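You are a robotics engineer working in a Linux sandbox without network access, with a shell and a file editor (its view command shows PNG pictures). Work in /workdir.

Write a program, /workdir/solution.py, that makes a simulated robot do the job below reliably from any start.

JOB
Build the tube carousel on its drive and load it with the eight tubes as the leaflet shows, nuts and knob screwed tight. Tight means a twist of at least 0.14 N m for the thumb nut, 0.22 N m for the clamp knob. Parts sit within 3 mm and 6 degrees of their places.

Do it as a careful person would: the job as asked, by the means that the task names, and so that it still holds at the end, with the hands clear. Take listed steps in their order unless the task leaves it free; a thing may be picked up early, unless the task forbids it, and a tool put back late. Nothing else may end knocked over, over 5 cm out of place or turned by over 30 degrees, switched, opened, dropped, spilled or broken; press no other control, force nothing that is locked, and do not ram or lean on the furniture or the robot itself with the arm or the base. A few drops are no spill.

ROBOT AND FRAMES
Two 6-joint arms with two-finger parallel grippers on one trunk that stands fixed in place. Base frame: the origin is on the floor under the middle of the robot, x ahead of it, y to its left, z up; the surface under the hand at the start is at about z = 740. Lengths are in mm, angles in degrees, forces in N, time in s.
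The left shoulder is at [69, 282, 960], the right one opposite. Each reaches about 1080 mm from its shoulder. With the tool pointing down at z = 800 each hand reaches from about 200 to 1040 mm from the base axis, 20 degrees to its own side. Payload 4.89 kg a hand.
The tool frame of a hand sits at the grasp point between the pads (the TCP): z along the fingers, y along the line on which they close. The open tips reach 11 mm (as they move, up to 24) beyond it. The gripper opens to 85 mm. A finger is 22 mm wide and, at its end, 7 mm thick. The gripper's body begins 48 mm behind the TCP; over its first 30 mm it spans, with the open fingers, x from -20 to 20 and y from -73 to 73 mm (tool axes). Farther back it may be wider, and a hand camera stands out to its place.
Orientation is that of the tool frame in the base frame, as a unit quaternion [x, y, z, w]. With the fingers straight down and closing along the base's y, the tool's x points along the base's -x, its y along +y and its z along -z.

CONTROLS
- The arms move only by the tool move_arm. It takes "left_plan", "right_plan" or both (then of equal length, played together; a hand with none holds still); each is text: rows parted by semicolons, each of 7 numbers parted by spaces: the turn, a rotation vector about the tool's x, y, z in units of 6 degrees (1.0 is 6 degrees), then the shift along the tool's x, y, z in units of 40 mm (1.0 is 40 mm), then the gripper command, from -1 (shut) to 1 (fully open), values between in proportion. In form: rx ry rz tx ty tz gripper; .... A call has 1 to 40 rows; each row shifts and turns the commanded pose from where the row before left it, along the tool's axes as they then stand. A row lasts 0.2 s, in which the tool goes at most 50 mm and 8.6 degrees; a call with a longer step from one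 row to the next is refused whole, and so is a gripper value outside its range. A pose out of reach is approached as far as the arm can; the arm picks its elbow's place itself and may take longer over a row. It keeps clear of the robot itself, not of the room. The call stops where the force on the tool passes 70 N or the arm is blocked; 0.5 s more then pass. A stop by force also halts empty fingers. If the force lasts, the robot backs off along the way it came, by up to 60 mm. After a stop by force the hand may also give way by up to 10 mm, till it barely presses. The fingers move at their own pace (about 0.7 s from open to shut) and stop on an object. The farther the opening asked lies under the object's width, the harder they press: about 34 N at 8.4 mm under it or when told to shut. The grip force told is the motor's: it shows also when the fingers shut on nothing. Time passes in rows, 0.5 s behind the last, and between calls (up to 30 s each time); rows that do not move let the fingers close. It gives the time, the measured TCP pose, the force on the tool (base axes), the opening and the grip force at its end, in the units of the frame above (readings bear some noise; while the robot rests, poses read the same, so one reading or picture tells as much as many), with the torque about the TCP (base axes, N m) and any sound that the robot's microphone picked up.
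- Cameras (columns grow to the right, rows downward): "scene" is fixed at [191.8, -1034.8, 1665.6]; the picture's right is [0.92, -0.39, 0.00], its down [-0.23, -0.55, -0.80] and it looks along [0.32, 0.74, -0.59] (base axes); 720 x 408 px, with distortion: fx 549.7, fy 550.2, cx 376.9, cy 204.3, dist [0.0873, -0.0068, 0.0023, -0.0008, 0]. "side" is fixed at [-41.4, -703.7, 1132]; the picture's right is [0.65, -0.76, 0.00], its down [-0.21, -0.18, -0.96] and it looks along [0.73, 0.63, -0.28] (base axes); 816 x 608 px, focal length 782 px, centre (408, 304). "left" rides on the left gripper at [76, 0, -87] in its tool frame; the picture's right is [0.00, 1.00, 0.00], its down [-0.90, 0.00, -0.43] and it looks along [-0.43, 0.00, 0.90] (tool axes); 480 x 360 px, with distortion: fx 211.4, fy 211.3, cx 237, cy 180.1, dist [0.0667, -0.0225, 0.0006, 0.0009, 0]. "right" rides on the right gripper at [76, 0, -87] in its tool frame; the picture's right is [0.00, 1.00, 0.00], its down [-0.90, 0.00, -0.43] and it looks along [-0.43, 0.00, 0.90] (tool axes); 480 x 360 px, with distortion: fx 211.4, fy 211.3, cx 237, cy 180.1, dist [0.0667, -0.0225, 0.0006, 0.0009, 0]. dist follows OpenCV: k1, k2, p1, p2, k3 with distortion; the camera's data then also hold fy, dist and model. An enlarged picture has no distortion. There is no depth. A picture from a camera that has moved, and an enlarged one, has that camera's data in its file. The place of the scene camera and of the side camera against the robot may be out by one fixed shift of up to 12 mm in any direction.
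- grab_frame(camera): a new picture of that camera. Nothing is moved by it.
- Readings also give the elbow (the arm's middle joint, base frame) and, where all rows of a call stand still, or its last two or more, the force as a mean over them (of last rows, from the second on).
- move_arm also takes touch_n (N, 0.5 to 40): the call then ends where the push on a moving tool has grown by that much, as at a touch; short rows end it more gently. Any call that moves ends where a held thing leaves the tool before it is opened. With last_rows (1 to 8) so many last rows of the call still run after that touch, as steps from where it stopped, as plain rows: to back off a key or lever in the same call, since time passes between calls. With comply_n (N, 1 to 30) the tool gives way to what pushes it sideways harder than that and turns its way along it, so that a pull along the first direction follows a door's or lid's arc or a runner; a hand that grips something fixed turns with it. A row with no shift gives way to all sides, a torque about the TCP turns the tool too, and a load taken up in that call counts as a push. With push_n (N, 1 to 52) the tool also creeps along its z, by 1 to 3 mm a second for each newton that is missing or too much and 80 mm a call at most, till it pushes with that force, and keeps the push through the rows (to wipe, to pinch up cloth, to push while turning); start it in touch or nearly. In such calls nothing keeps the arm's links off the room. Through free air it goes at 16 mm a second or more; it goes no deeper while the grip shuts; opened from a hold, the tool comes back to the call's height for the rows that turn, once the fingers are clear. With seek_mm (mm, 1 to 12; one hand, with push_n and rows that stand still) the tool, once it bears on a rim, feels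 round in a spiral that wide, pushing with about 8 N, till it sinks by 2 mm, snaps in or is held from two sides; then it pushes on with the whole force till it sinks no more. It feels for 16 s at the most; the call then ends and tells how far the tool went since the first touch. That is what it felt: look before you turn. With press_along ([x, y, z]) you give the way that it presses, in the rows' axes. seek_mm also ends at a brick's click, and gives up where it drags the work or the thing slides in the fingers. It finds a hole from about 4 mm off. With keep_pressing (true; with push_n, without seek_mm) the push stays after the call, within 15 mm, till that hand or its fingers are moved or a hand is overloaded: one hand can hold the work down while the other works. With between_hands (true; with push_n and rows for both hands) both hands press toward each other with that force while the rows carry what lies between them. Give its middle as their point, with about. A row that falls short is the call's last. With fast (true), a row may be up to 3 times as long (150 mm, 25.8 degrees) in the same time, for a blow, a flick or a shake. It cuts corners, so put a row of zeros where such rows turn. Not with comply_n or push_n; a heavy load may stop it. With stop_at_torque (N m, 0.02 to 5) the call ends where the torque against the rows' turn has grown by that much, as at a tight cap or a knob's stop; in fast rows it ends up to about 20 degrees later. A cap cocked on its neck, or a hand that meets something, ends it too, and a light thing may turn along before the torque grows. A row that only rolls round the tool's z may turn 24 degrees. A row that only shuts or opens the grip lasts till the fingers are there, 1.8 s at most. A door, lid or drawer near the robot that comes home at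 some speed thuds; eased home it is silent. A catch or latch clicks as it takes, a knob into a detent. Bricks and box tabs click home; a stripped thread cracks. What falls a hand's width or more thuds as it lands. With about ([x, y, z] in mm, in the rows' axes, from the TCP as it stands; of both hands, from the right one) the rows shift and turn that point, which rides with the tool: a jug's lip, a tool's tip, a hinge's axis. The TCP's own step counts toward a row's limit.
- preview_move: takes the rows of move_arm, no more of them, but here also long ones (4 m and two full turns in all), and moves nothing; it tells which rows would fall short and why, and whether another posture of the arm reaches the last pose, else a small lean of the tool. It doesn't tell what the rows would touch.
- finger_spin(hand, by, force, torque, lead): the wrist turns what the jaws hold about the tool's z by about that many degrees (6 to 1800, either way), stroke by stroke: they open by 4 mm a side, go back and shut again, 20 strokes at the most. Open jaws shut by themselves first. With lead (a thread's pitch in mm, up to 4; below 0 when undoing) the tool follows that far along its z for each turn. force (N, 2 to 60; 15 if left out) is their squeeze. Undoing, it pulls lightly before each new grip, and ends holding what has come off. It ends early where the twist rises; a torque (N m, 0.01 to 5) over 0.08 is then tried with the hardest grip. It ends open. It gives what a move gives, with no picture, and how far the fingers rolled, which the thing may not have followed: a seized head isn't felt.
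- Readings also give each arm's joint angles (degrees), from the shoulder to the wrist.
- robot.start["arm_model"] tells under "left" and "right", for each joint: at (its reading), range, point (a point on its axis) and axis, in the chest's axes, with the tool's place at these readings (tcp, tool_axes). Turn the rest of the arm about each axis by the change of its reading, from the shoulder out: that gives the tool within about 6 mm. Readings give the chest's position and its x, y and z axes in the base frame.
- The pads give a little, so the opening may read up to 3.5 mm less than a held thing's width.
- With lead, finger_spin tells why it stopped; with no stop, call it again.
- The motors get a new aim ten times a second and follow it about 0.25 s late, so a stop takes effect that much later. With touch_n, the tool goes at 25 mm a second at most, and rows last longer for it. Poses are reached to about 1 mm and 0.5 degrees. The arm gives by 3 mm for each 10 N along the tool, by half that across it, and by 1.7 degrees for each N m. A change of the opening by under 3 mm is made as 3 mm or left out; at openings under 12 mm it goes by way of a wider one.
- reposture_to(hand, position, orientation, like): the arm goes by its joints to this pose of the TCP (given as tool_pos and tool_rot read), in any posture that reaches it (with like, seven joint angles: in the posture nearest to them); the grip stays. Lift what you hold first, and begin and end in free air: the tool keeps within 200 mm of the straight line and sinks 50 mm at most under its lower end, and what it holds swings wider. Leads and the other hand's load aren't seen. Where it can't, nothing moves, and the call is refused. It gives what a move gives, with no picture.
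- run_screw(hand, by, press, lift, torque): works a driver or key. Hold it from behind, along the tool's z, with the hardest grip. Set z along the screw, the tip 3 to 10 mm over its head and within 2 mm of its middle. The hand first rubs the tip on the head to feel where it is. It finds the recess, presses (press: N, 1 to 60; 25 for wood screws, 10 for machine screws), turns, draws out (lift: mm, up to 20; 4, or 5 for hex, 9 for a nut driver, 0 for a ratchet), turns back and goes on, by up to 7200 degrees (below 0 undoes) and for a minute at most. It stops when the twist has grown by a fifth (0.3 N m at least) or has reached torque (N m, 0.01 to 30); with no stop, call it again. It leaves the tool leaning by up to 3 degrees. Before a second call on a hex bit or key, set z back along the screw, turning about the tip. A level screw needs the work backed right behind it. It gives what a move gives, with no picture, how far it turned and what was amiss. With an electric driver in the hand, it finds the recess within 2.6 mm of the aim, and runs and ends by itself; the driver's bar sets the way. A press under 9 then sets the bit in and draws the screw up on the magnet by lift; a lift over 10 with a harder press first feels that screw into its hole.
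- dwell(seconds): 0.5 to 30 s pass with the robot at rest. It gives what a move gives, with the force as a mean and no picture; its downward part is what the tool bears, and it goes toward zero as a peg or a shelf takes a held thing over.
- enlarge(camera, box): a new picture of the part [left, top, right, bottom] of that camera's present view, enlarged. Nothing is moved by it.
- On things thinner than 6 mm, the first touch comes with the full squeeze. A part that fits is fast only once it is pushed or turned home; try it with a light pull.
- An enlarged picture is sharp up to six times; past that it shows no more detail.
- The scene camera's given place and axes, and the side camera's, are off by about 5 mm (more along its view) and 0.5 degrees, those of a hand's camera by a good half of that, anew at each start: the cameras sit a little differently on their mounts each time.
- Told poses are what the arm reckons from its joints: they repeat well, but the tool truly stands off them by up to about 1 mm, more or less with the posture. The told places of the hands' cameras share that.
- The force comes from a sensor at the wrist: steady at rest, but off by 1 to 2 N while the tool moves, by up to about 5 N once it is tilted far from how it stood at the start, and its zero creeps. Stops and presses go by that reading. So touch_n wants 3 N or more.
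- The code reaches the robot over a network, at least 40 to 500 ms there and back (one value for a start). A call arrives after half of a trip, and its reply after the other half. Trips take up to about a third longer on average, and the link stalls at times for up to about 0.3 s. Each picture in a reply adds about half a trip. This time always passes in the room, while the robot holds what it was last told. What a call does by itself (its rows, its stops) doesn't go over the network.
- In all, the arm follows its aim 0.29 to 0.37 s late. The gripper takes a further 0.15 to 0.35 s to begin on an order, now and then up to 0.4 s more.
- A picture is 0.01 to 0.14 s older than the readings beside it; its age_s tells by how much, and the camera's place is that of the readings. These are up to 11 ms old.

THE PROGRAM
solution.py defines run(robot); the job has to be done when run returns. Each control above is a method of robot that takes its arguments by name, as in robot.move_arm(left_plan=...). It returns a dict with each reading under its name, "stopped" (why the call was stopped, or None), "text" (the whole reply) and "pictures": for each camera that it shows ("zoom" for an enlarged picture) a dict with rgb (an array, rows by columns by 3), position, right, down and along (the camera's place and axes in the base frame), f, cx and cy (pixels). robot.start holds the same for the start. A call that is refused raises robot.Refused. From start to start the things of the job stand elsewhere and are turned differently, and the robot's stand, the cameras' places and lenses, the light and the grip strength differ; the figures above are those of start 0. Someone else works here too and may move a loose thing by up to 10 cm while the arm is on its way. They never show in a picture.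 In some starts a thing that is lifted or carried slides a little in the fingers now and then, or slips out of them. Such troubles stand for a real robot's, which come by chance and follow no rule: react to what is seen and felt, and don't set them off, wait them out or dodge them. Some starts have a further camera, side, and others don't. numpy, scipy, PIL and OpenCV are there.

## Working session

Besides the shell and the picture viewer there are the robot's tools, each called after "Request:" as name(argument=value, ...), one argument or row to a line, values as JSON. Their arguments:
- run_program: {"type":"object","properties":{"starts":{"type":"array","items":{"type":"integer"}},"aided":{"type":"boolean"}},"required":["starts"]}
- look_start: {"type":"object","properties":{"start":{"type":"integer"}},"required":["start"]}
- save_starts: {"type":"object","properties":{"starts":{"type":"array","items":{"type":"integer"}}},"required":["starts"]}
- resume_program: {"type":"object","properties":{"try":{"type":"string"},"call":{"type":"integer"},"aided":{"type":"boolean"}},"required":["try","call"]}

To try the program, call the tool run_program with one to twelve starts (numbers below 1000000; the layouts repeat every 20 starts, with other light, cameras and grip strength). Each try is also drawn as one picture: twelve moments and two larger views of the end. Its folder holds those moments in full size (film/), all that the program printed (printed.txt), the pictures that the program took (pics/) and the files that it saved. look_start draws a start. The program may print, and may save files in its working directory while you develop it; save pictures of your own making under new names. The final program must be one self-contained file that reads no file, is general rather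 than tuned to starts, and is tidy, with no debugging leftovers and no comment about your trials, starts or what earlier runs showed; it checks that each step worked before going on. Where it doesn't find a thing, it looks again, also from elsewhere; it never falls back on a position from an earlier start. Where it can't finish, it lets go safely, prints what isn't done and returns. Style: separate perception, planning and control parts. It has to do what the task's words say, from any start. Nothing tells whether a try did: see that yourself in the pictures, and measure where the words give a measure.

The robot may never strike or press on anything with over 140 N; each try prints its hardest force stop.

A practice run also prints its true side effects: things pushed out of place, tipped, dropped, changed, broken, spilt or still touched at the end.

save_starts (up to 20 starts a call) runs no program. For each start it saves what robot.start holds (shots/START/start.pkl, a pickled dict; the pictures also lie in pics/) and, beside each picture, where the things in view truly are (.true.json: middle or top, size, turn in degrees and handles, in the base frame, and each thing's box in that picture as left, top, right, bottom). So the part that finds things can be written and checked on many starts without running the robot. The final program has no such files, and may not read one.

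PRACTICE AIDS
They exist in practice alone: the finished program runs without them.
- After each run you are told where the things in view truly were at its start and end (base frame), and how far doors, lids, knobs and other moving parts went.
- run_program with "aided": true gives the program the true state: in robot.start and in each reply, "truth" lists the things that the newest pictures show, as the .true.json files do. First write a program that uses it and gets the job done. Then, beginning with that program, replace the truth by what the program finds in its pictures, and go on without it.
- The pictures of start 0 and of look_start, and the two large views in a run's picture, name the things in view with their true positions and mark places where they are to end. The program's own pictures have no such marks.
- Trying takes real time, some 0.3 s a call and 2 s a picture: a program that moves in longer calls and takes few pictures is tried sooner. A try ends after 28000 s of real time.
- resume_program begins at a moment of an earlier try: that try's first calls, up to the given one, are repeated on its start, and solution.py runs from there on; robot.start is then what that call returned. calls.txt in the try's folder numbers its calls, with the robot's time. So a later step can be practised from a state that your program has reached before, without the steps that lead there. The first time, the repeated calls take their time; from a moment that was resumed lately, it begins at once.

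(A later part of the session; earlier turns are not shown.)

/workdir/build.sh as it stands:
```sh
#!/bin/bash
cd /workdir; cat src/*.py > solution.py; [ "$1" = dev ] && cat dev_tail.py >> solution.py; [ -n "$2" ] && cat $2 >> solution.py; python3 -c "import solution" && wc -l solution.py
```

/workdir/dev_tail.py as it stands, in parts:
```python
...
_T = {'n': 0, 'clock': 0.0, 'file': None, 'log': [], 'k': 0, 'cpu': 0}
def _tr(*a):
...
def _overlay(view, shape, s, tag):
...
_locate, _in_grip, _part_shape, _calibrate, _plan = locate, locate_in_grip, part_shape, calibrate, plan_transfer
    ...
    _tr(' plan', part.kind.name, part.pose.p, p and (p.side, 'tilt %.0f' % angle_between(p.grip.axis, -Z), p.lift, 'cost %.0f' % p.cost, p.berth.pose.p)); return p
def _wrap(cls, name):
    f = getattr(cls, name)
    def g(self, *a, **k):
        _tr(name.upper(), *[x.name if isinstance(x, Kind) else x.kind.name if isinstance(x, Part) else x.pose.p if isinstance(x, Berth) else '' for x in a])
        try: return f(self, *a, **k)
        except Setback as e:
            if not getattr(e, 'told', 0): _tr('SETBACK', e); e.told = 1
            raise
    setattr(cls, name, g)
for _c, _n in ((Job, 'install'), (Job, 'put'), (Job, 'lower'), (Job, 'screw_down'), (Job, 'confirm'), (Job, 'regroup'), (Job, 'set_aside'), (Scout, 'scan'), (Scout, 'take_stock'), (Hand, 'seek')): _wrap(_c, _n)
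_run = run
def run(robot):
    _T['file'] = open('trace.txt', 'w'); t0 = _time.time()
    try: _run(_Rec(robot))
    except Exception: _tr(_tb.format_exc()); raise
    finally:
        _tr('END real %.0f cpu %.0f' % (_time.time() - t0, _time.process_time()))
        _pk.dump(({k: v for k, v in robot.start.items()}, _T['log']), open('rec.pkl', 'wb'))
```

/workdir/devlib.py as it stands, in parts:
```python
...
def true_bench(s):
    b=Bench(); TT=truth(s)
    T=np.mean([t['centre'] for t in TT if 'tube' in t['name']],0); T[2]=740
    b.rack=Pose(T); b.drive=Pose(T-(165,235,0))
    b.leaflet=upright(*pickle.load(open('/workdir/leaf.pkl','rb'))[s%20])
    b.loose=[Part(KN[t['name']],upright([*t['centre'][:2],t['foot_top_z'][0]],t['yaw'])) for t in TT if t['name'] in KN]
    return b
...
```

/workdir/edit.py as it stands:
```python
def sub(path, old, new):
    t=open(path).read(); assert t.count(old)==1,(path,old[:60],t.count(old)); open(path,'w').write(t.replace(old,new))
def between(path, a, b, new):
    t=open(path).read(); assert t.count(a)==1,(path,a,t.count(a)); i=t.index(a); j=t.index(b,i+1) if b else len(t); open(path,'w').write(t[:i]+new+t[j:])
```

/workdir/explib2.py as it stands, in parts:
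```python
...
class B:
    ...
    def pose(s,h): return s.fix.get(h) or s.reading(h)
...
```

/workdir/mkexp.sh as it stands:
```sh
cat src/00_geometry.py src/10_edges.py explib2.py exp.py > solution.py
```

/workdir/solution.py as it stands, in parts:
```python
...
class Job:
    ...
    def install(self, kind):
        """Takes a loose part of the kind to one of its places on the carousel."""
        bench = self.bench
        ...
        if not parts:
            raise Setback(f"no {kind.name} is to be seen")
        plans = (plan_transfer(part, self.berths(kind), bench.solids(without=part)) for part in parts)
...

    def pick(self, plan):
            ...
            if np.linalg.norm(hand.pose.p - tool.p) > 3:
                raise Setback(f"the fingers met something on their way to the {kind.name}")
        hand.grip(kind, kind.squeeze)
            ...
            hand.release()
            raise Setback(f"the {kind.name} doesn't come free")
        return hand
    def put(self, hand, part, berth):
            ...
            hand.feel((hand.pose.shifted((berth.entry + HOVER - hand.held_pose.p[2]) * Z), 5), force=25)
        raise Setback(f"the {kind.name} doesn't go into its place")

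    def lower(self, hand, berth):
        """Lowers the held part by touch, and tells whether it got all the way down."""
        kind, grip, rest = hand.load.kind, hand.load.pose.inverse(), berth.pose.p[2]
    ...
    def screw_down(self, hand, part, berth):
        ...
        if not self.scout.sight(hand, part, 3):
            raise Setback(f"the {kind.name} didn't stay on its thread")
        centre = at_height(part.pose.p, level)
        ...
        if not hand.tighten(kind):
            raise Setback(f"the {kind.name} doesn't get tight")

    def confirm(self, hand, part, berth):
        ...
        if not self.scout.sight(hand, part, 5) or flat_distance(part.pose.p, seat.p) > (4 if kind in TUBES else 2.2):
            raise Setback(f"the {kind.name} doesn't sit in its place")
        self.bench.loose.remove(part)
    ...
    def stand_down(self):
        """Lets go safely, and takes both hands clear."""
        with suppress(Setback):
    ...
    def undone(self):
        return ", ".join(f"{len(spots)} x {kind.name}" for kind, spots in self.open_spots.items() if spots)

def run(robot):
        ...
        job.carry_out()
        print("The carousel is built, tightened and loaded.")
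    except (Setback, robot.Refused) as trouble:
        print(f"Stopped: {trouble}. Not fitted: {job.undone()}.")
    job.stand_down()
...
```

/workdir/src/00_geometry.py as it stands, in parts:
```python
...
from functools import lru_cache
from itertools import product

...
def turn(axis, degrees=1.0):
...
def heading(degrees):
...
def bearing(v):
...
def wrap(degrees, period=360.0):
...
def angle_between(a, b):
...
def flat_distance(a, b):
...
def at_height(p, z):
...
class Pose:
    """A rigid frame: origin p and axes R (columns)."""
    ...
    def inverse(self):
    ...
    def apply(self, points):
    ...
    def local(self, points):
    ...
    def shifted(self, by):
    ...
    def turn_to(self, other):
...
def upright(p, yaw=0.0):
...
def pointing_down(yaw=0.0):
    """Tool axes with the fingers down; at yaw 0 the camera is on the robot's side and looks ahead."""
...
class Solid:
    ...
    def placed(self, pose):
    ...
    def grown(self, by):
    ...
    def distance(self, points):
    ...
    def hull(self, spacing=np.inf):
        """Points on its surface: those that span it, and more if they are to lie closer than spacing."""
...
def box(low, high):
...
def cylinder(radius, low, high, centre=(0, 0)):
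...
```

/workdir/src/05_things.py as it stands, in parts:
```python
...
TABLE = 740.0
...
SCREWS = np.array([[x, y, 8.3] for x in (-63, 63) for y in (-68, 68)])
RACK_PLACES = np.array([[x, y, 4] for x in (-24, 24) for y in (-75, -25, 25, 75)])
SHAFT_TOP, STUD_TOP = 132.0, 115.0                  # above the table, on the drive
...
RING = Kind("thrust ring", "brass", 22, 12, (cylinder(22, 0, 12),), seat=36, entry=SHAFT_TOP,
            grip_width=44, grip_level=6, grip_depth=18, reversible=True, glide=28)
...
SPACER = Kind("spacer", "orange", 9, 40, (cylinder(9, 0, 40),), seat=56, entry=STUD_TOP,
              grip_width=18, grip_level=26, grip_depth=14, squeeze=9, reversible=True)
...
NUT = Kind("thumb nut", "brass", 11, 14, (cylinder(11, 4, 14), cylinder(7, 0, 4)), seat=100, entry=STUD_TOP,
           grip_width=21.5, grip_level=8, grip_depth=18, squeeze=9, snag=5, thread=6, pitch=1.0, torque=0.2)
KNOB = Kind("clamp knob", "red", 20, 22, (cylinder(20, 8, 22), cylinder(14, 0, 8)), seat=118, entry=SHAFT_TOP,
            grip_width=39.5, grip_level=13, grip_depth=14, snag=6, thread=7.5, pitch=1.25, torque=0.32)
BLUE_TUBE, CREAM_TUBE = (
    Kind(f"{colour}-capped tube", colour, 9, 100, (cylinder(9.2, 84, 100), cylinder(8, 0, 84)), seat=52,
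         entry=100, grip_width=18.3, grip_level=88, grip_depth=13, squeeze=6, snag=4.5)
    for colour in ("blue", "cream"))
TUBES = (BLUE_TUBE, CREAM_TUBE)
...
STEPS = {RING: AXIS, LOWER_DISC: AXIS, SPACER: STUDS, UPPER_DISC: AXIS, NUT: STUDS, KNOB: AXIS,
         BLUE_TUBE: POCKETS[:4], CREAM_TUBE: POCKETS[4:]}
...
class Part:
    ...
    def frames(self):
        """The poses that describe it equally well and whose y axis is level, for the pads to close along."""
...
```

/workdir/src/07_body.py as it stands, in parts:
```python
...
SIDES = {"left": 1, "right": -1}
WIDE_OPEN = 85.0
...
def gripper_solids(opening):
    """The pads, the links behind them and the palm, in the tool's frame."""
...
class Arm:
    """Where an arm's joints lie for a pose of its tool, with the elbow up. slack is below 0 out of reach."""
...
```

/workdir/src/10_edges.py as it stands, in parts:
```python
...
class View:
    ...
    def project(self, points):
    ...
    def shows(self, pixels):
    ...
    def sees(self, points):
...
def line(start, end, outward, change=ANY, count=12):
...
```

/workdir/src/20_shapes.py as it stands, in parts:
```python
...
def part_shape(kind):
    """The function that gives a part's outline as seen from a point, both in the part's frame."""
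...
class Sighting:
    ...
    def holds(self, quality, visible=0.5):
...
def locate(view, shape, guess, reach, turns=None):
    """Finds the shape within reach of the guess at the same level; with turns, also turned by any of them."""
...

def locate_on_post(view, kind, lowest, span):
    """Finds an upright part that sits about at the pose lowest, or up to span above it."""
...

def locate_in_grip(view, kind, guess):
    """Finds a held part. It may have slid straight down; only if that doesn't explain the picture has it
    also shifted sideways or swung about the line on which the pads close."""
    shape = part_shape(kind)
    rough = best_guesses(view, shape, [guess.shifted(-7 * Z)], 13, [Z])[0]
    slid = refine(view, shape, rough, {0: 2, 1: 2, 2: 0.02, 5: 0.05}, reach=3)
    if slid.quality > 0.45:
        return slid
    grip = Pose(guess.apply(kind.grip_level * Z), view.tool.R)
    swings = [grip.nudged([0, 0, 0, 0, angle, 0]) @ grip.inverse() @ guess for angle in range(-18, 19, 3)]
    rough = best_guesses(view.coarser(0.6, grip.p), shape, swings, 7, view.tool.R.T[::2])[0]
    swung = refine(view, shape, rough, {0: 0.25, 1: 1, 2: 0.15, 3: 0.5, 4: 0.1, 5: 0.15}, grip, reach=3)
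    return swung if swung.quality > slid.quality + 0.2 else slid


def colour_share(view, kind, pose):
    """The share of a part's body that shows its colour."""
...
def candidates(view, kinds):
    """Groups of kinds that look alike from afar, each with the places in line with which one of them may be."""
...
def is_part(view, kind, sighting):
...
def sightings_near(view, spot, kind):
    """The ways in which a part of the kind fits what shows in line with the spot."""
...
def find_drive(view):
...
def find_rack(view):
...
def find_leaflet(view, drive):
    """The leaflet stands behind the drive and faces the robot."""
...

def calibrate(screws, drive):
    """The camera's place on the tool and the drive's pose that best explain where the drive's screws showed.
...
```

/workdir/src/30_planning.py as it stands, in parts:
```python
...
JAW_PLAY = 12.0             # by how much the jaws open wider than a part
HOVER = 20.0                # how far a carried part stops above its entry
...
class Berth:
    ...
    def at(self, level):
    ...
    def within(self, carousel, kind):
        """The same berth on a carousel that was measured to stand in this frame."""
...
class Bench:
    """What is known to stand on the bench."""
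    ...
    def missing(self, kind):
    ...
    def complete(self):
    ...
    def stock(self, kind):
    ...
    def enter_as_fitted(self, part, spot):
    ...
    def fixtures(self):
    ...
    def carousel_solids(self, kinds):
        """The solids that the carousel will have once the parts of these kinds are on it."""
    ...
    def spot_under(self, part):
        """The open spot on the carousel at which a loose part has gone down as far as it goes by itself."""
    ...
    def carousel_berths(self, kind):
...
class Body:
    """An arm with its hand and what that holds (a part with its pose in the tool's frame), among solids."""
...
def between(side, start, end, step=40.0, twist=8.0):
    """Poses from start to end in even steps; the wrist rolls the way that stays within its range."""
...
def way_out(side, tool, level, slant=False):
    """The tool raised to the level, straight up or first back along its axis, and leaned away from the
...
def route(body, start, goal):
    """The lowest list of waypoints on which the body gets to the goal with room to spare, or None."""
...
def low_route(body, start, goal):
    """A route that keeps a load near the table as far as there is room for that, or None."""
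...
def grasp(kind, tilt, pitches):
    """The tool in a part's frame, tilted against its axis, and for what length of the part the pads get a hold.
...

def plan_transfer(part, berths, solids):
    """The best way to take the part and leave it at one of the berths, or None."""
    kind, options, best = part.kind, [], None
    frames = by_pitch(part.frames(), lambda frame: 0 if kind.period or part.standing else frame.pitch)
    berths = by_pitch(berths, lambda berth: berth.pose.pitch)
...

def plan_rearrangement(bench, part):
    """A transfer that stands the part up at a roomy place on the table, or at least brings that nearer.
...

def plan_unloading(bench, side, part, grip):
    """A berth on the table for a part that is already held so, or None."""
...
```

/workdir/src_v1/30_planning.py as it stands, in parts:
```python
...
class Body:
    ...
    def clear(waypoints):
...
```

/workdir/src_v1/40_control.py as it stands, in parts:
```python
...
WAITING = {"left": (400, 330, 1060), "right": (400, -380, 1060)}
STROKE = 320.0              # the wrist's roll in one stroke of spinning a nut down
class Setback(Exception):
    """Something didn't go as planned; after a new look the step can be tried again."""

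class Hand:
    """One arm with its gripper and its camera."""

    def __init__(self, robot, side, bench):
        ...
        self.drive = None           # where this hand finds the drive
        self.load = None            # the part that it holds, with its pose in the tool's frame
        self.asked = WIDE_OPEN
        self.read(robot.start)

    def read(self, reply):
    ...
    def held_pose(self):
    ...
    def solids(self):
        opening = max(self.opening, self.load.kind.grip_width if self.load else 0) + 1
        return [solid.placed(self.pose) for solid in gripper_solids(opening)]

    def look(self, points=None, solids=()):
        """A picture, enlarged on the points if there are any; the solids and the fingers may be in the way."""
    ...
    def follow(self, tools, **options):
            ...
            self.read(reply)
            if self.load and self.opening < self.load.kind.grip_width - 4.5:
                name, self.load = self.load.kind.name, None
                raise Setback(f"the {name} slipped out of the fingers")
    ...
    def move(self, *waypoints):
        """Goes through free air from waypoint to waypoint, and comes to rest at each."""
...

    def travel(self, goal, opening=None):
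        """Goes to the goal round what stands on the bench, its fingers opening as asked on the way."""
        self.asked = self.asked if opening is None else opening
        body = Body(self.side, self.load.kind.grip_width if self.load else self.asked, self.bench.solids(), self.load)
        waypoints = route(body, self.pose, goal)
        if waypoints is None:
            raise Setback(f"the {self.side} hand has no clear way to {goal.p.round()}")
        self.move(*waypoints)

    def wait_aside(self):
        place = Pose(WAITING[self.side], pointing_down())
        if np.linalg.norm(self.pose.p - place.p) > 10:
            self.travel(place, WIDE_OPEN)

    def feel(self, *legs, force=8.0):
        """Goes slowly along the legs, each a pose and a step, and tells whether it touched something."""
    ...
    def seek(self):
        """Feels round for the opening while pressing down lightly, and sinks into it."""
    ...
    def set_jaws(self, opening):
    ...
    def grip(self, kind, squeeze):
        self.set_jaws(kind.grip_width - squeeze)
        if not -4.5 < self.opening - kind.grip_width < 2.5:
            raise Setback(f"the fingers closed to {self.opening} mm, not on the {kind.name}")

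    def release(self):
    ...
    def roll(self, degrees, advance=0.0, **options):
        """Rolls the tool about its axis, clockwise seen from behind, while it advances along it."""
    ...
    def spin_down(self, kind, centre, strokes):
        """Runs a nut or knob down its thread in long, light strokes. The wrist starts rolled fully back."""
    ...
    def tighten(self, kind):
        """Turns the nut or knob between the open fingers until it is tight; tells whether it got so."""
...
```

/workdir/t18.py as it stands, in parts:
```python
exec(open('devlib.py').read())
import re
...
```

```bash
cd /workdir && cat > /tmp/e2.py <<'EOF'
from edit import *
f='src/20_shapes.py'
sub(f,'''def locate_on_post(''','''def track(view, part, reach):
    """Finds a part within reach of where it was, lying much as it did."""
    kind, pivot = part.kind, Pose(part.body)
    if kind.period or not 12 < part.lean < 168:
        return locate(view, part_shape(kind), part.pose, reach, (-6, -3, 0, 3, 6) if kind.period else None)
    guesses = [upright(pivot.p, angle) @ pivot.inverse() @ part.pose for angle in (-8, 0, 8)]
    return locate_leaning(view, kind, guesses, reach)


def locate_on_post(''')
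f='src/30_planning.py'
sub(f,'''def plan_rearrangement(''','''def plan_fitting(bench, part):
    return plan_transfer(part, bench.carousel_berths(part.kind), bench.solids(without=part))


def plan_rearrangement(''')
sub(f,'''def plan_unloading(''','''def plan_advance(bench, parts):
    """A transfer that fits one of the parts or stands it up; else one that makes room for that. Or None."""
    direct = ((plan_fitting if part.standing else plan_rearrangement)(bench, part) for part in parts)
    crowd = sorted(bench.loose, key=lambda other: np.linalg.norm(other.body - parts[0].body))[:3]
    return next(filter(None, chain(direct, (plan_rearrangement(bench, part) for part in crowd))), None)


def awkward_parts(bench):
    """The loose parts that would be hard to get at once the disc that is due is on the drive."""
    kinds = list(STEPS)
    later = [part for part in bench.loose if kinds.index(part.kind) > kinds.index(bench.due)]
    for part in later:
        if flat_distance(part.middle, bench.drive.p) < 190 and part.kind not in TUBES:
            solids = [solid for other in later if other is not part for solid in other.solids()]
            solids += bench.fixtures() + bench.carousel_solids(kinds[:kinds.index(part.kind)])
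            plan = part.standing and plan_transfer(part, bench.carousel_berths(part.kind), solids)
            if not plan or plan.cost > 66:
                yield part


def plan_unloading(''')
sub('src/00_geometry.py','from itertools import product','from itertools import chain, product')

f='src/40_control.py'
sub(f,'''        self.load = None            # the part that it holds, with its pose in the tool's frame
''','''        self.load = None            # the part that it holds, with its pose in the tool's frame
        self.gripped = 0.0          # the opening at which the fingers last stopped on a part
''')
sub(f,'''        opening = max(self.opening, self.load.kind.grip_width if self.load else 0) + 1
        return [solid.placed(self.pose) for solid in gripper_solids(opening)]
''','''        """The fingers, a little closer together than they are, so that their edges aren't taken for a part's."""
        return [solid.placed(self.pose) for solid in gripper_solids(self.opening - 1.2)]
''')
sub(f,'''            if self.load and self.opening < self.load.kind.grip_width - 4.5:
''','''            if self.load and (self.opening < self.gripped - 3.5 or "left the tool" in (reply["stopped"] or "")):
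''')
between(f,'    def travel(','    def wait_aside(','''    def travel(self, goal, opening=None):
        """Goes to the goal round what stands on the bench; empty fingers open as asked on the way."""
        if self.load:
            body = Body(self.side, self.load.kind.grip_width, self.bench.solids(), self.load)
            waypoints = low_route(body, self.pose, goal)
        else:
            self.asked = opening or self.asked
            waypoints = route(Body(self.side, self.asked, self.bench.solids()), self.pose, goal)
        if waypoints is None:
            raise Setback(f"the {self.side} hand has no clear way to {goal.p.round()}")
        self.move(*waypoints)

''')
sub(f,'''        self.set_jaws(kind.grip_width - squeeze)
''','''        self.set_jaws(kind.grip_width - squeeze)
        self.gripped = self.opening
''')
EOF
PYTHONPATH=. python3 /tmp/e2.py
cat > src/45_scout.py <<'EOF'
# ======================================================================================
# LOOKING ROUND: where the hands go to see, and what is concluded
# ======================================================================================

OVERVIEWS = ((620, 20, 1060), (520, 200, 1100), (520, -60, 1100), (680, 120, 1100))
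STATIONS = {"left": ((170, 330), (0, 320), (-240, 300), (-100, 30), (-330, 60)),    # ahead of and beside the drive
            "right": ((0, -280), (-240, -280), (170, -330), (60, -30), (-100, -600))}
STATION_LEVEL = 1080.0
CALIBRATION = ((0, 1040), (110, 915), (0, 915), (-110, 915))                # the tool's yaw and level


class Scout:
    """Finds the things of the job with the hands' cameras, and keeps the bench's record of them true."""

    def __init__(self, hands, bench):
        self.hands, self.bench = hands, bench
        self.active = hands["left"]

    def engage(self, side):
        """The hand of that side, once the other one is out of its way."""
        for hand in self.hands.values():
            if hand.side != side:
                hand.wait_aside()
        self.active = self.hands[side]
        return self.active

    def take_stock(self):
        for side in ("right", "left"):
            self.hands[side].wait_aside()
            self.hands[side].look()
        self.find_fixtures(self.engage("left"))
        for side in SIDES:
            hand = self.engage(side)
            self.calibrate_hand(hand)
            if side == "left":
                self.find_fixtures(hand)
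                self.find_tubes(hand)
            for station in STATIONS[side][:3]:
                if not self.bench.complete():
                    self.scan_from(side, station)
        self.search(self.bench.complete)

    def find_fixtures(self, hand):
        bench = self.bench
        for place in OVERVIEWS:
            hand.travel(Pose(place, pointing_down()), WIDE_OPEN)
            view = hand.look()
            drive, rack = find_drive(view), find_rack(view)
            if drive and rack and drive.holds(0.4) and rack.holds(0.25, 0.4):
                leaflet = find_leaflet(view, drive.pose)
                if leaflet.holds(0.3, 0.2):
                    bench.drive = bench.carousel = hand.drive or drive.pose
                    bench.rack, bench.leaflet = Pose(rack.pose.p, bench.drive.R), leaflet.pose
                    return
        raise Impasse("the drive, the rack and the leaflet aren't to be seen")

    def calibrate_hand(self, hand):
        """Learns from the drive's four screws how the camera sits on the hand, and where the drive is."""
        drive = self.bench.drive
        for share in (1, 0.75, 1.2):
            seen = []
            for yaw, level in CALIBRATION:
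                hand.travel(Pose(at_height(drive.p, level), pointing_down(share * yaw)), WIDE_OPEN)
                for number, screw in enumerate(drive.apply(SCREWS)):
                    view = hand.look(screw + 12 * heading([45, 135, 225, 315]))
                    sighting = locate(view, screw_shape, Pose(screw), 9)
                    if sighting.holds(0.4, 0.9):
                        seen.append((view, number, sighting.pose.p))
            if len(seen) >= 9:
                mount, found, error = calibrate(seen, drive)
                if error < 0.5:
                    hand.mount, hand.drive = mount, found
                    return
        raise Impasse(f"the {hand.side} camera can't be aligned on the drive's screws")

    def find_tubes(self, hand):
        bench = self.bench
        hand.travel(Pose(at_height(bench.rack.p, 1020), pointing_down()), WIDE_OPEN)
        view = hand.look(bench.rack.apply(box((-55, -110, 35), (55, 110, 105)).hull()))
        bench.rack = Pose(locate(view, rack_shape, bench.rack, 8).pose.p, bench.rack.R)
        for place in bench.rack.apply(RACK_PLACES):
            kind = max(TUBES, key=lambda kind: colour_share(view, kind, Pose(place)))
            if colour_share(view, kind, Pose(place)) > 0.4:
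                bench.loose.append(Part(kind, Pose(place)))

    def scan_from(self, side, station, yaw=0.0):
        place = Pose(at_height(self.bench.drive.apply((*station, 0)), STATION_LEVEL), pointing_down(yaw))
        with suppress(Setback):
            hand = self.engage(side)
            hand.travel(way_out(side, place, STATION_LEVEL), WIDE_OPEN)
            self.scan(hand)

    def scan(self, hand):
        """Strikes from the record the loose parts that have gone from view, and enters new ones."""
        bench = self.bench
        view = hand.look()
        for part in list(bench.loose):
            view.solids = bench.solids(without=part) + hand.solids()
            if (view.sees(part.solids()[0].grown(-1).hull()).all() and colour_share(view, part.kind, part.pose) < 0.3
                    and not self.sight(hand, part, 6)):
                bench.loose.remove(part)
        for spot in bench.open_spots[bench.due] if bench.missing(bench.due) > 0 else ():
            if view.shows(view.project(bench.seat(bench.due, spot).p)):
                self.enter(self.find_on_post(hand, bench.due, spot, 0.6))
        view.solids = bench.solids() + hand.solids()
        for kinds, spots in candidates(view, [kind for kind in STEPS if bench.missing(kind) > 0]):
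            for spot in filter(bench.holds, spots[:8]):
                reach = max(max(kind.radius, kind.height) for kind in kinds) + 18
                region = cylinder(reach, TABLE, TABLE + max(kind.height for kind in kinds), spot)
                self.enter(recognise(hand.look(region.hull(), bench.solids()), spot, kinds))
            view.solids = bench.solids() + hand.solids()

    def enter(self, part):
        """Enters a part as a loose one, unless it is one that is known already."""
        bench = self.bench
        if part and bench.open_spots[part.kind] and all(
                other.solids()[0].distance(part.body) > 2 for other in bench.loose + bench.fitted):
            bench.loose.append(part)

    def search(self, found):
        """Looks the bench over, from more and more sides, until found() holds."""
        for yaw in (0, 70, -70):
            for side in sorted(SIDES, key=lambda side: side != self.active.side):
                place = self.bench.drive.local(self.hands[side].pose.p)
                for station in sorted(STATIONS[side], key=lambda station: flat_distance(station, place)):
                    if found():
                        return
                    self.scan_from(side, station, yaw)

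    def view_of(self, hand, points, reach, part):
        """A picture of the points and their surroundings, in which all that is known but the part may hide things."""
        load = Part(hand.load.kind, hand.held_pose).solids() if hand.load else []
        return hand.look(np.concatenate([points + reach * way for way in (X, -X, Y, -Y)]),
                         self.bench.solids(without=part) + load)

    def sight(self, hand, part, reach, afresh=False):
        """Measures anew where the part is and, afresh, which way up. Tells whether it was found within reach."""
        view = self.view_of(hand, part.hull(), reach, part)
        sightings = [track(view, part, reach)] + (sightings_near(view, part.body, part.kind) if afresh else [])
        sightings = [sighting for sighting in sightings if is_part(view, part.kind, sighting)]
        if sightings:
            part.pose = max(sightings, key=lambda sighting: sighting.evidence).pose
        return bool(sightings)

    def sight_load(self, hand):
        """Measures anew how the held part sits in the fingers."""
        kind = hand.load.kind
        points = Part(kind, hand.held_pose).hull()
        sighting = locate_in_grip(hand.look(np.concatenate([points + 4 * Z, points - 16 * Z])), kind, hand.held_pose)
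        if not sighting.holds(0.3, 0.3):
            raise Setback(f"the {kind.name} isn't in the fingers as it should be")
        hand.load.pose = hand.pose.inverse() @ sighting.pose

    def find_on_post(self, hand, kind, spot, quality, expected=None):
        """The part of the kind that shows at this spot of the carousel, seated or caught higher up, or None."""
        seat, span = self.bench.seat(kind, spot), kind.entry - kind.seat
        points = Part(kind, seat).hull()
        view = self.view_of(hand, np.concatenate([points, points + span * Z]), 4, expected)
        sighting = locate_on_post(view, kind, seat, span)
        return Part(kind, sighting.pose) if is_part(view, kind, sighting) and sighting.holds(quality, 0.4) else None

    def measure_carousel(self, hand):
        """Brings the carousel's frame up to date, by its uppermost disc if that can be seen."""
        centre, twist = hand.drive.p, 0.0
        for disc in [part for part in self.bench.fitted if part.kind.period][-1:]:
            if not (hand.load and hand.load.kind.period) and self.sight(hand, disc, 2):
                centre = disc.pose.p
            twist = wrap(disc.pose.yaw - hand.drive.yaw, disc.kind.period)
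        self.bench.carousel = upright(at_height(centre, TABLE), hand.drive.yaw + twist)


EOF
cat > src/50_job.py <<'EOF'
# ======================================================================================
# THE JOB
# ======================================================================================

SPARE_ROUNDS = 12           # for each step of the leaflet, beyond one for each part


class Job:
    def __init__(self, robot):
        self.bench = Bench()
        self.hands = {side: Hand(robot, side, self.bench) for side in SIDES}
        self.scout = Scout(self.hands, self.bench)

    def carry_out(self):
        self.scout.take_stock()
        for kind in STEPS:
            if kind.period:
                self.clear_footprint()
            for _ in range(len(STEPS[kind]) + SPARE_ROUNDS):
                if self.bench.due is kind:
                    self.attempt(self.advance, kind)
            if self.bench.due is kind:
                raise Impasse(f"the {kind.name} doesn't get fitted")

    def attempt(self, action, *arguments):
        try:
            action(*arguments)
        except Setback as trouble:
            print(f"Setback: {trouble}.")
            self.regroup()

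    def regroup(self):
        """Gets the hand empty and clear, and finds out how things lie now."""
        hand = self.scout.active
        self.empty(hand)
        with suppress(Setback):
            hand.travel(hand.pose, WIDE_OPEN)
            self.scout.measure_carousel(hand)
            self.scout.scan(hand)
        if not self.bench.complete():
            self.scout.scan_from(hand.side, self.bench.drive.local(hand.pose.p)[:2])
        self.scout.search(self.bench.complete)

    def empty(self, hand):
        """Takes the hand up out of where it is, and has it set down what it still holds."""
        for _ in range(3):
            with suppress(Setback):
                if not hand.load:
                    hand.set_jaws(max(hand.asked, hand.opening + 8))
                hand.feel((way_out(hand.side, hand.pose, min(hand.pose.p[2] + 70, 980), not hand.load), 5), force=20)
                berth = hand.load and plan_unloading(self.bench, hand.side, Part(hand.load.kind, hand.held_pose),
                                                     hand.load.pose.inverse())
                if berth:
                    self.set_down(hand, berth)
            if not hand.load:
                return
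        raise Impasse(f"the {hand.load.kind.name} can't be set down")

    def clear_footprint(self):
        """Moves aside the parts that the next disc would overhang."""
        tried = []
        while len(tried) < SPARE_ROUNDS:
            part = next((part for part in awkward_parts(self.bench) if part not in tried), None)
            if part is None:
                return
            tried.append(part)
            plan = plan_rearrangement(self.bench, part)
            if plan:
                self.attempt(self.transfer, plan)

    def advance(self, kind):
        """Takes one part of the kind a step nearer to being fitted; those that were found last go first."""
        bench = self.bench
        self.scout.search(lambda: bench.stock(kind))
        parts = bench.stock(kind)[::-1]
        if not parts:
            raise Impasse(f"no {kind.name} is to be seen")
        for part in parts:
            if bench.spot_under(part) is not None:
                return self.finish(self.scout.active, part, bench.spot_under(part))
        plan = plan_advance(bench, parts)
        if plan is None:
            raise Impasse(f"the {kind.name} can't be got at")
        return self.transfer(plan)

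    def transfer(self, plan):
        hand = self.scout.engage(plan.side)
        self.pick(hand, plan)
        if plan.berth.spot is None:
            self.set_down(hand, plan.berth)
        else:
            self.finish(hand, self.put(hand, plan.berth), plan.berth.spot)

    def inspect(self, hand, part):
        """Makes sure from close by where a loose part is, and how it lies."""
        if not self.scout.sight(hand, part, 8, afresh=bool(part.kind.thread) or not part.standing):
            self.bench.loose.remove(part)
            raise Setback(f"the {part.kind.name} isn't where it was thought to be")

    def pick(self, hand, plan):
        part, kind = plan.part, plan.part.kind
        hand.travel((plan.frame @ plan.grip).shifted(plan.lift), kind.grip_width + JAW_PLAY)
        self.inspect(hand, part)
        part.pose = min(part.frames(), key=lambda frame: np.linalg.norm(frame.turn_to(plan.frame)))
        if np.linalg.norm(part.pose.turn_to(plan.frame)) > 18:
            raise Setback(f"the {kind.name} lies otherwise than was thought")
        tool = part.pose @ plan.grip
        touched = hand.feel((tool.shifted(0.85 * plan.lift), 5), (tool.shifted(0.1 * plan.lift), 5), (tool, 2))
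        if touched and np.linalg.norm(hand.pose.p - tool.p) > 8:
            raise Setback(f"the fingers met something on their way to the {kind.name}")
        hand.grip(kind, kind.squeeze)
        if part.standing:
            self.scout.sight(hand, part, 3)
        self.bench.loose.remove(part)
        hand.load = Part(kind, hand.pose.inverse() @ part.pose)
        if hand.feel((hand.pose.shifted(plan.lift * (1 if kind in TUBES else 0.5)), 5), force=25):
            hand.release()
            raise Setback(f"the {kind.name} doesn't come free")

    def let_go(self, hand, berth):
        """Opens the fingers, enters the part as lying in the berth, and takes the hand up from it."""
        part = Part(hand.load.kind, berth.pose)
        hand.release()
        self.bench.loose.append(part)
        hand.move(hand.pose.shifted(max(berth.entry + HOVER - berth.pose.p[2], 45) * Z))
        return part

    def set_down(self, hand, berth):
        """Lowers the held part onto the table by touch, and looks how it has come to rest."""
        grip = hand.load.pose.inverse()
        hand.travel(berth.at(berth.entry + HOVER) @ grip)
        hand.feel((berth.at(berth.entry - 3) @ grip, 2), force=5)
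        self.inspect(hand, self.let_go(hand, berth))

    def put(self, hand, berth):
        """Brings the held part to its berth on the carousel and lets it go there."""
        kind = hand.load.kind
        hand.travel(berth.at(berth.entry + HOVER) @ hand.load.pose.inverse())
        for twist in (0, 0, 1.2, -1.2) if kind.period else (0, 0, 0):
            self.scout.sight_load(hand)
            self.scout.measure_carousel(hand)
            berth = berth.within(self.bench.carousel, kind)
            if self.lower(hand, replace(berth, pose=berth.pose @ Pose(R=turn(Z, twist)))):
                return self.let_go(hand, berth)
            hand.feel((hand.pose.shifted((berth.entry + HOVER - hand.held_pose.p[2]) * Z), 5), force=25)
        raise Setback(f"the {kind.name} doesn't go into its place")

    def lower(self, hand, berth):
        """Lowers the held part by touch, and tells whether it got all the way down."""
        kind, grip, rest = hand.load.kind, hand.load.pose.inverse(), berth.pose.p[2]
        end = rest if kind.glide else rest - 3
        legs = [(berth.entry - 3, 2), *[(rest + 4, 5)] * int(rest + 4 < berth.entry - 3), (end, 1.5)]

        def sink(line):
            hand.feel(*((line.at(level) @ grip, step) for level, step in legs if level < hand.held_pose.p[2]))
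            return hand.held_pose.p[2] < rest + kind.snag / 2

        hand.move(berth.at(berth.entry + 5) @ grip)
        if sink(berth):
            return True
        blocked_at = hand.held_pose.p[2]
        hand.seek()
        return hand.held_pose.p[2] < blocked_at - 1.5 and sink(replace(berth, pose=hand.held_pose))

    def finish(self, hand, part, spot):
        if part.kind.thread:
            self.screw_down(hand, part, self.bench.seat(part.kind, spot).p[2])
        self.confirm(hand, part, spot)

    def screw_down(self, hand, part, seat):
        """Takes the nut or knob afresh, right on its axis, spins it down to the level of its seat and tightens it."""
        kind = part.kind
        to_go = float(np.clip(part.pose.p[2] - seat, 0, kind.thread))
        level = seat + to_go + kind.grip_level + kind.grip_depth
        above = Pose(at_height(part.pose.p, level + 30), pointing_down())
        hand.travel(Pose(above.p, pointing_down(Arm(hand.side, above).bearing + STROKE / 2)),
                    kind.grip_width + JAW_PLAY)
        if not self.scout.sight(hand, part, 3):
            self.bench.loose.remove(part)
            raise Setback(f"the {kind.name} didn't stay on its thread")
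        centre = at_height(part.pose.p, level)
        hand.feel((Pose(centre, hand.pose.R), 4))
        hand.spin_down(kind, centre, int((360 * to_go / kind.pitch - 200) / STROKE))
        hand.roll(Arm(hand.side, hand.pose).roll)
        tight = hand.tighten(kind)
        part.pose = Pose(at_height(part.pose.p, seat), part.pose.R)
        hand.move(hand.pose.shifted(45 * Z))
        if not tight:
            raise Setback(f"the {kind.name} doesn't get tight")

    def confirm(self, hand, part, spot):
        """Checks by eye, from further sides if need be, that the part is on its seat, and enters it as fitted."""
        bench, kind = self.bench, part.kind
        above = at_height(part.pose.p, TABLE + max(kind.seat + kind.height, SHAFT_TOP) + 70)
        found = None
        for yaw in (None, 50, -50):
            if yaw:
                hand.travel(Pose(above, pointing_down(yaw)), WIDE_OPEN)
            self.scout.measure_carousel(hand)
            found = self.scout.find_on_post(hand, kind, spot, 0.45, part) or found
            if found:
                part.pose, seat = found.pose, bench.seat(kind, spot)
                if flat_distance(part.pose.p, seat.p) < 3 and abs(part.pose.p[2] - seat.p[2]) < 4:
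                    part.pose = Pose(at_height(part.pose.p, seat.p[2]), part.pose.R)
                    return bench.enter_as_fitted(part, spot)
        if not found:
            bench.loose.remove(part)
        raise Setback(f"the {kind.name} doesn't sit in its place")

    def stand_down(self):
        """Lets go safely, and takes both hands clear."""
        for hand in self.hands.values():
            with suppress(Setback, Impasse):
                if hand.load:
                    self.empty(hand)
                hand.wait_aside()

    def undone(self):
        return ", ".join(f"{len(spots)} x {kind.name}" for kind, spots in self.bench.open_spots.items() if spots)


def run(robot):
    job = Job(robot)
    try:
        job.carry_out()
        print("The carousel is built, tightened and loaded.")
    except (Setback, Impasse, robot.Refused) as trouble:
        print(f"Stopped: {trouble}. Not fitted: {job.undone()}.")
    job.stand_down()
EOF
python3 - <<'EOF'
from edit import *
sub('src/40_control.py','''class Hand:
''','''class Impasse(Exception):
    """The job can't be taken any further."""


class Hand:
''')
f='dev_tail.py'
between(f,'def locate_in_grip(view','def calibrate(screws','''def locate_in_grip(view, kind, guess):
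    s = _in_grip(view, kind, guess)
    _tr('  in grip', kind.name, 'shift', s.pose.p - guess.p, 'turn', guess.turn_to(s.pose), 'in tool', view.tool.local(s.pose.p), 'q%.2f v%.2f' % (s.quality, s.visible))
    _overlay(view, part_shape(kind), s, 'grip ' + kind.name); return s
_leaning, _on_post, _recognise = locate_leaning, locate_on_post, recognise
def locate_leaning(view, kind, guesses, reach):
    s = _leaning(view, kind, guesses, reach); p = Part(kind, s.pose)
    _tr('  leaning', kind.name, p.body, 'lean %.0f az %.0f q%.2f v%.2f col %.2f' % (p.lean, bearing(s.pose.axis), s.quality, s.visible, colour_share(view, kind, s.pose)))
    _overlay(view, part_shape(kind), s, 'lean ' + kind.name); return s
def locate_on_post(view, kind, lowest, span):
    s = _on_post(view, kind, lowest, span)
    _tr('  on post', kind.name, s.pose.p - lowest.p, 'yaw %.2f q%.2f v%.2f col %.2f' % (s.pose.yaw, s.quality, s.visible, colour_share(view, kind, s.pose)))
    _overlay(view, part_shape(kind), s, 'post ' + kind.name); return s
def recognise(view, spot, kinds):
    p = _recognise(view, spot, kinds); _tr('  RECOGNISED', kinds[0].colour, spot.round(), p and (p.kind.name, p.body, 'lean %.0f' % p.lean)); return p
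''')
between(f,'def plan_transfer(part','def _wrap(','''def plan_transfer(part, berths, solids):
    t = _time.process_time(); p = _plan(part, berths, solids)
    _tr(' plan', part.kind.name, part.pose.p, 'lean %.0f' % part.lean, p and (p.side, 'tilt %.0f>%.0f' % (angle_between((p.frame @ p.grip).axis, -Z), angle_between((p.berth.pose @ p.grip).axis, -Z)), p.lift, 'cost %.0f' % p.cost, p.berth.pose.p, 'lean %.0f' % p.berth.pose.pitch), '%.1fs' % (_time.process_time() - t)); return p
''')
between(f,'for _c, _n in ((Job','_run = run','''for _c, _n in ((Job, 'advance'), (Job, 'pick'), (Job, 'put'), (Job, 'lower'), (Job, 'screw_down'), (Job, 'confirm'), (Job, 'regroup'), (Job, 'set_down'), (Job, 'empty'), (Scout, 'scan'), (Scout, 'take_stock'), (Scout, 'search'), (Hand, 'seek')): _wrap(_c, _n)
_travel = Hand.travel
def _trav(self, goal, opening=None):
    try: return _travel(self, goal, opening)
    except Setback as e:
        _tr('SETBACK', e); e.told = 1; raise
Hand.travel = _trav
''')
sub(f,'''_T['log'], open(''' if 0 else "(({k: v for k, v in robot.start.items()}, _T['log'])","(({k: v for k, v in robot.start.items()}, _T['log'])")
f='devlib.py'
sub(f,"b.rack=Pose(T); b.drive=Pose(T-(165,235,0))","b.rack=Pose(T); b.drive=b.carousel=Pose(T-(165,235,0))")
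EOF
cat > t11.py <<'EOF'
exec(open('devlib.py').read())
WAIT={s:Pose(WAITING[s],pointing_down()) for s in SIDES}
def sim(b,P,at,verbose=False):
    """routes for a plan; updates the bench"""
    part,kind=P.part,P.part.kind; t=time.time()
    tool=P.frame@P.grip; r1=route(Body(P.side,kind.grip_width+12,b.solids()),at.get(P.side,WAIT[P.side]),tool.shifted(P.lift))
    end=P.berth.at(P.berth.entry+HOVER)@P.grip; old=part.pose.p; lean=part.lean; b.loose.remove(part)
    r2=low_route(Body(P.side,kind.grip_width,b.solids(),Part(kind,P.grip.inverse())),tool.shifted(P.lift*(1 if kind in TUBES else .5)),end)
    at.clear(); at[P.side]=end.shifted(25*Z*(P.berth.spot is None))
    tilt=angle_between(tool.axis,-Z)
    if verbose or tilt>16 or P.cost>60 or r1 is None or r2 is None or len(r1)>3 or len(r2)>5 or P.berth.spot is None:
        print('  ',kind.name,old[:2].round(),'lean %.0f>%.0f'%(lean,P.berth.pose.pitch),'table' if P.berth.spot is None else '',P.side,'tilt %.0f>%.0f roll %.0f>%.0f cost %.0f'%(tilt,angle_between(end.axis,-Z),Arm(P.side,tool).roll,Arm(P.side,end).roll,P.cost),P.lift.round(),[r and [int(w.p[2]) for w in r] for r in (r1,r2)],'%.1fs'%(time.time()-t))
    new=Part(kind,P.berth.pose); b.loose.append(new)
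    if P.berth.spot is not None: new.pose=b.seat(kind,P.berth.spot); b.enter_as_fitted(new,P.berth.spot)
    return r1 is not None and r2 is not None
if __name__=='__main__':
  for s in map(int,sys.argv[1:]):
    b=true_bench(s); print('start',s); at={}; t=time.time()
    for kind in STEPS:
        if kind.period:
            for part in list(awkward_parts(b)): sim(b,plan_rearrangement(b,part),at)
        while b.due is kind:
            if not b.stock(kind):
                b.loose.append(Part(kind,Pose((0,0,0)))); p=b.loose[-1]; p.pose=b.seat(kind,b.open_spots[kind][0]); b.enter_as_fitted(p,b.open_spots[kind][0]); continue
            P=plan_advance(b,b.stock(kind)[::-1])
            if P is None: print('NONE',kind.name); sys.exit()
            sim(b,P,at,len(sys.argv)==2)
    print('  total %.0f s'%(time.time()-t))
EOF
python3 t11.py 0; python3 - <<'EOF'
exec(open('devlib.py').read())
for k in STEPS:
    g,h=grasp(k,0,(0,0)); print(k.name,g.p,h)
for t in (-30,-15,45,55,65): 
    print(t,[(k.name[:6],grasp(k,t-90,(90,0))[1]) for k in (NUT,SPACER,BLUE_TUBE,KNOB,RING)], grasp(NUT,t+180,(-180,90))[1])
EOF
```

```text
start 0
   thrust ring [506. -94.] lean 0>-0  right tilt 0>0 roll 7>6 cost 54 [ 0.  0. 45.] [[809], [836, 836, 926, 926, 916]] 0.4s
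   lower disc [642. 231.] lean 0>-0  left tilt 0>0 roll 1>25 cost 38 [ 0.  0. 45.] [[832], [859, 859, 949, 949, 939]] 0.7s
   spacer [931. 347.] lean 0>-0  left tilt 0>0 roll -5>36 cost 30 [ 0.  0. 45.] [[939, 885, 825], [922, 922, 915]] 1.0s
   spacer [712. 436.] lean 0>-0  left tilt 15>15 roll 28>-7 cost 53 [ 0.  0. 45.] [[824], [802, 802, 892, 914, 914]] 0.8s
   spacer [946. 157.] lean 0>-0  left tilt 15>15 roll 109>-3 cost 53 [ 0.  0. 45.] [[914, 914, 824], [952, 952, 914]] 1.5s
   spacer [764. 434.] lean 0>-0  left tilt 15>15 roll 29>47 cost 60 [ 0.  0. 45.] [[914, 884, 824], [852, 852, 942, 942, 914]] 1.1s
   upper disc [ 693. -253.] lean 0>-0  right tilt 0>0 roll -3>-24 cost 30 [ 0.  0. 45.] [[814], [942, 942, 921]] 0.7s
   thumb nut [440. -33.] lean 0>-0  right tilt 0>0 roll -2>-7 cost 29 [ 0.  0. 45.] [[921, 871, 811], [813, 813, 903, 903, 901]] 0.7s
   blue-capped tube [853. 300.] lean 0>-0  left tilt 0>0 roll 44>4 cost 17 [ 0.  0. 45.] [[890], [980, 980, 961]] 0.7s
   blue-capped tube [805. 250.] lean 0>-0  left tilt 0>0 roll -42>6 cost 15 [ 0.  0. 45.] [[890], [980, 980, 961]] 0.7s
   blue-capped tube [853. 150.] lean 0>-0  left tilt 0>0 roll -35>6 cost 14 [ 0.  0. 45.] [[890], [1040, 1040, 961]] 1.0s
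   blue-capped tube [805. 200.] lean 0>-0  left tilt 0>0 roll -38>-5 cost 16 [ 0.  0. 45.] [[890], [915, 915, 1035, 1035, 961]] 0.9s
   cream-capped tube [805. 150.] lean 0>-0  left tilt 0>0 roll -5>-5 cost 11 [ 0.  0. 45.] [[961, 950, 890], [1040, 1040, 961]] 1.4s
   cream-capped tube [853. 200.] lean 0>-0  left tilt 0>0 roll -39>-1 cost 18 [ 0.  0. 45.] [[961, 920, 890], [915, 915, 1035, 1035, 961]] 1.3s
   cream-capped tube [853. 250.] lean 0>-0  left tilt 0>0 roll 3>-0 cost 20 [ 0.  0. 45.] [[961, 920, 890], [915, 915, 1035, 1035, 961]] 1.3s
   cream-capped tube [805. 300.] lean 0>-0  left tilt 0>0 roll -1>1 cost 21 [ 0.  0. 45.] [[961, 920, 890], [915, 915, 1035, 1035, 961]] 1.2s
  total 26 s
thrust ring [ 0.  0. 24.] 8.5
lower disc [ 0.  0. 47.] 10.0
spacer [ 0.  0. 40.] 10.0
upper disc [ 0.   0.  29.5] 10.0
thumb nut [ 0.  0. 26.] 10.0
clamp knob [ 0.  0. 27.] 10.0
blue-capped tube [  0.   0. 101.] 10.0
cream-capped tube [  0.   0. 101.] 10.0
-30 [('thumb ', np.float64(10.0)), ('spacer', np.float64(10.0)), ('blue-c', np.float64(10.0)), ('clamp ', np.float64(10.0)), ('thrust', np.float64(10.0))] 6.0
-15 [('thumb ', np.float64(10.0)), ('spacer', np.float64(10.0)), ('blue-c', np.float64(10.0)), ('clamp ', np.float64(10.0)), ('thrust', np.float64(10.0))] 6.5
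45 [('thumb ', np.float64(3.5)), ('spacer', np.float64(10.0)), ('blue-c', np.float64(10.0)), ('clamp ', np.float64(10.0)), ('thrust', np.float64(7.5))] 0.0
55 [('thumb ', np.float64(3.5)), ('spacer', np.float64(10.0)), ('blue-c', np.float64(10.0)), ('clamp ', np.float64(10.0)), ('thrust', np.float64(8.0))] 0.0
65 [('thumb ', np.float64(5.0)), ('spacer', np.float64(10.0)), ('blue-c', np.float64(10.0)), ('clamp ', np.float64(10.0)), ('thrust', np.float64(8.0))] 3.5
```

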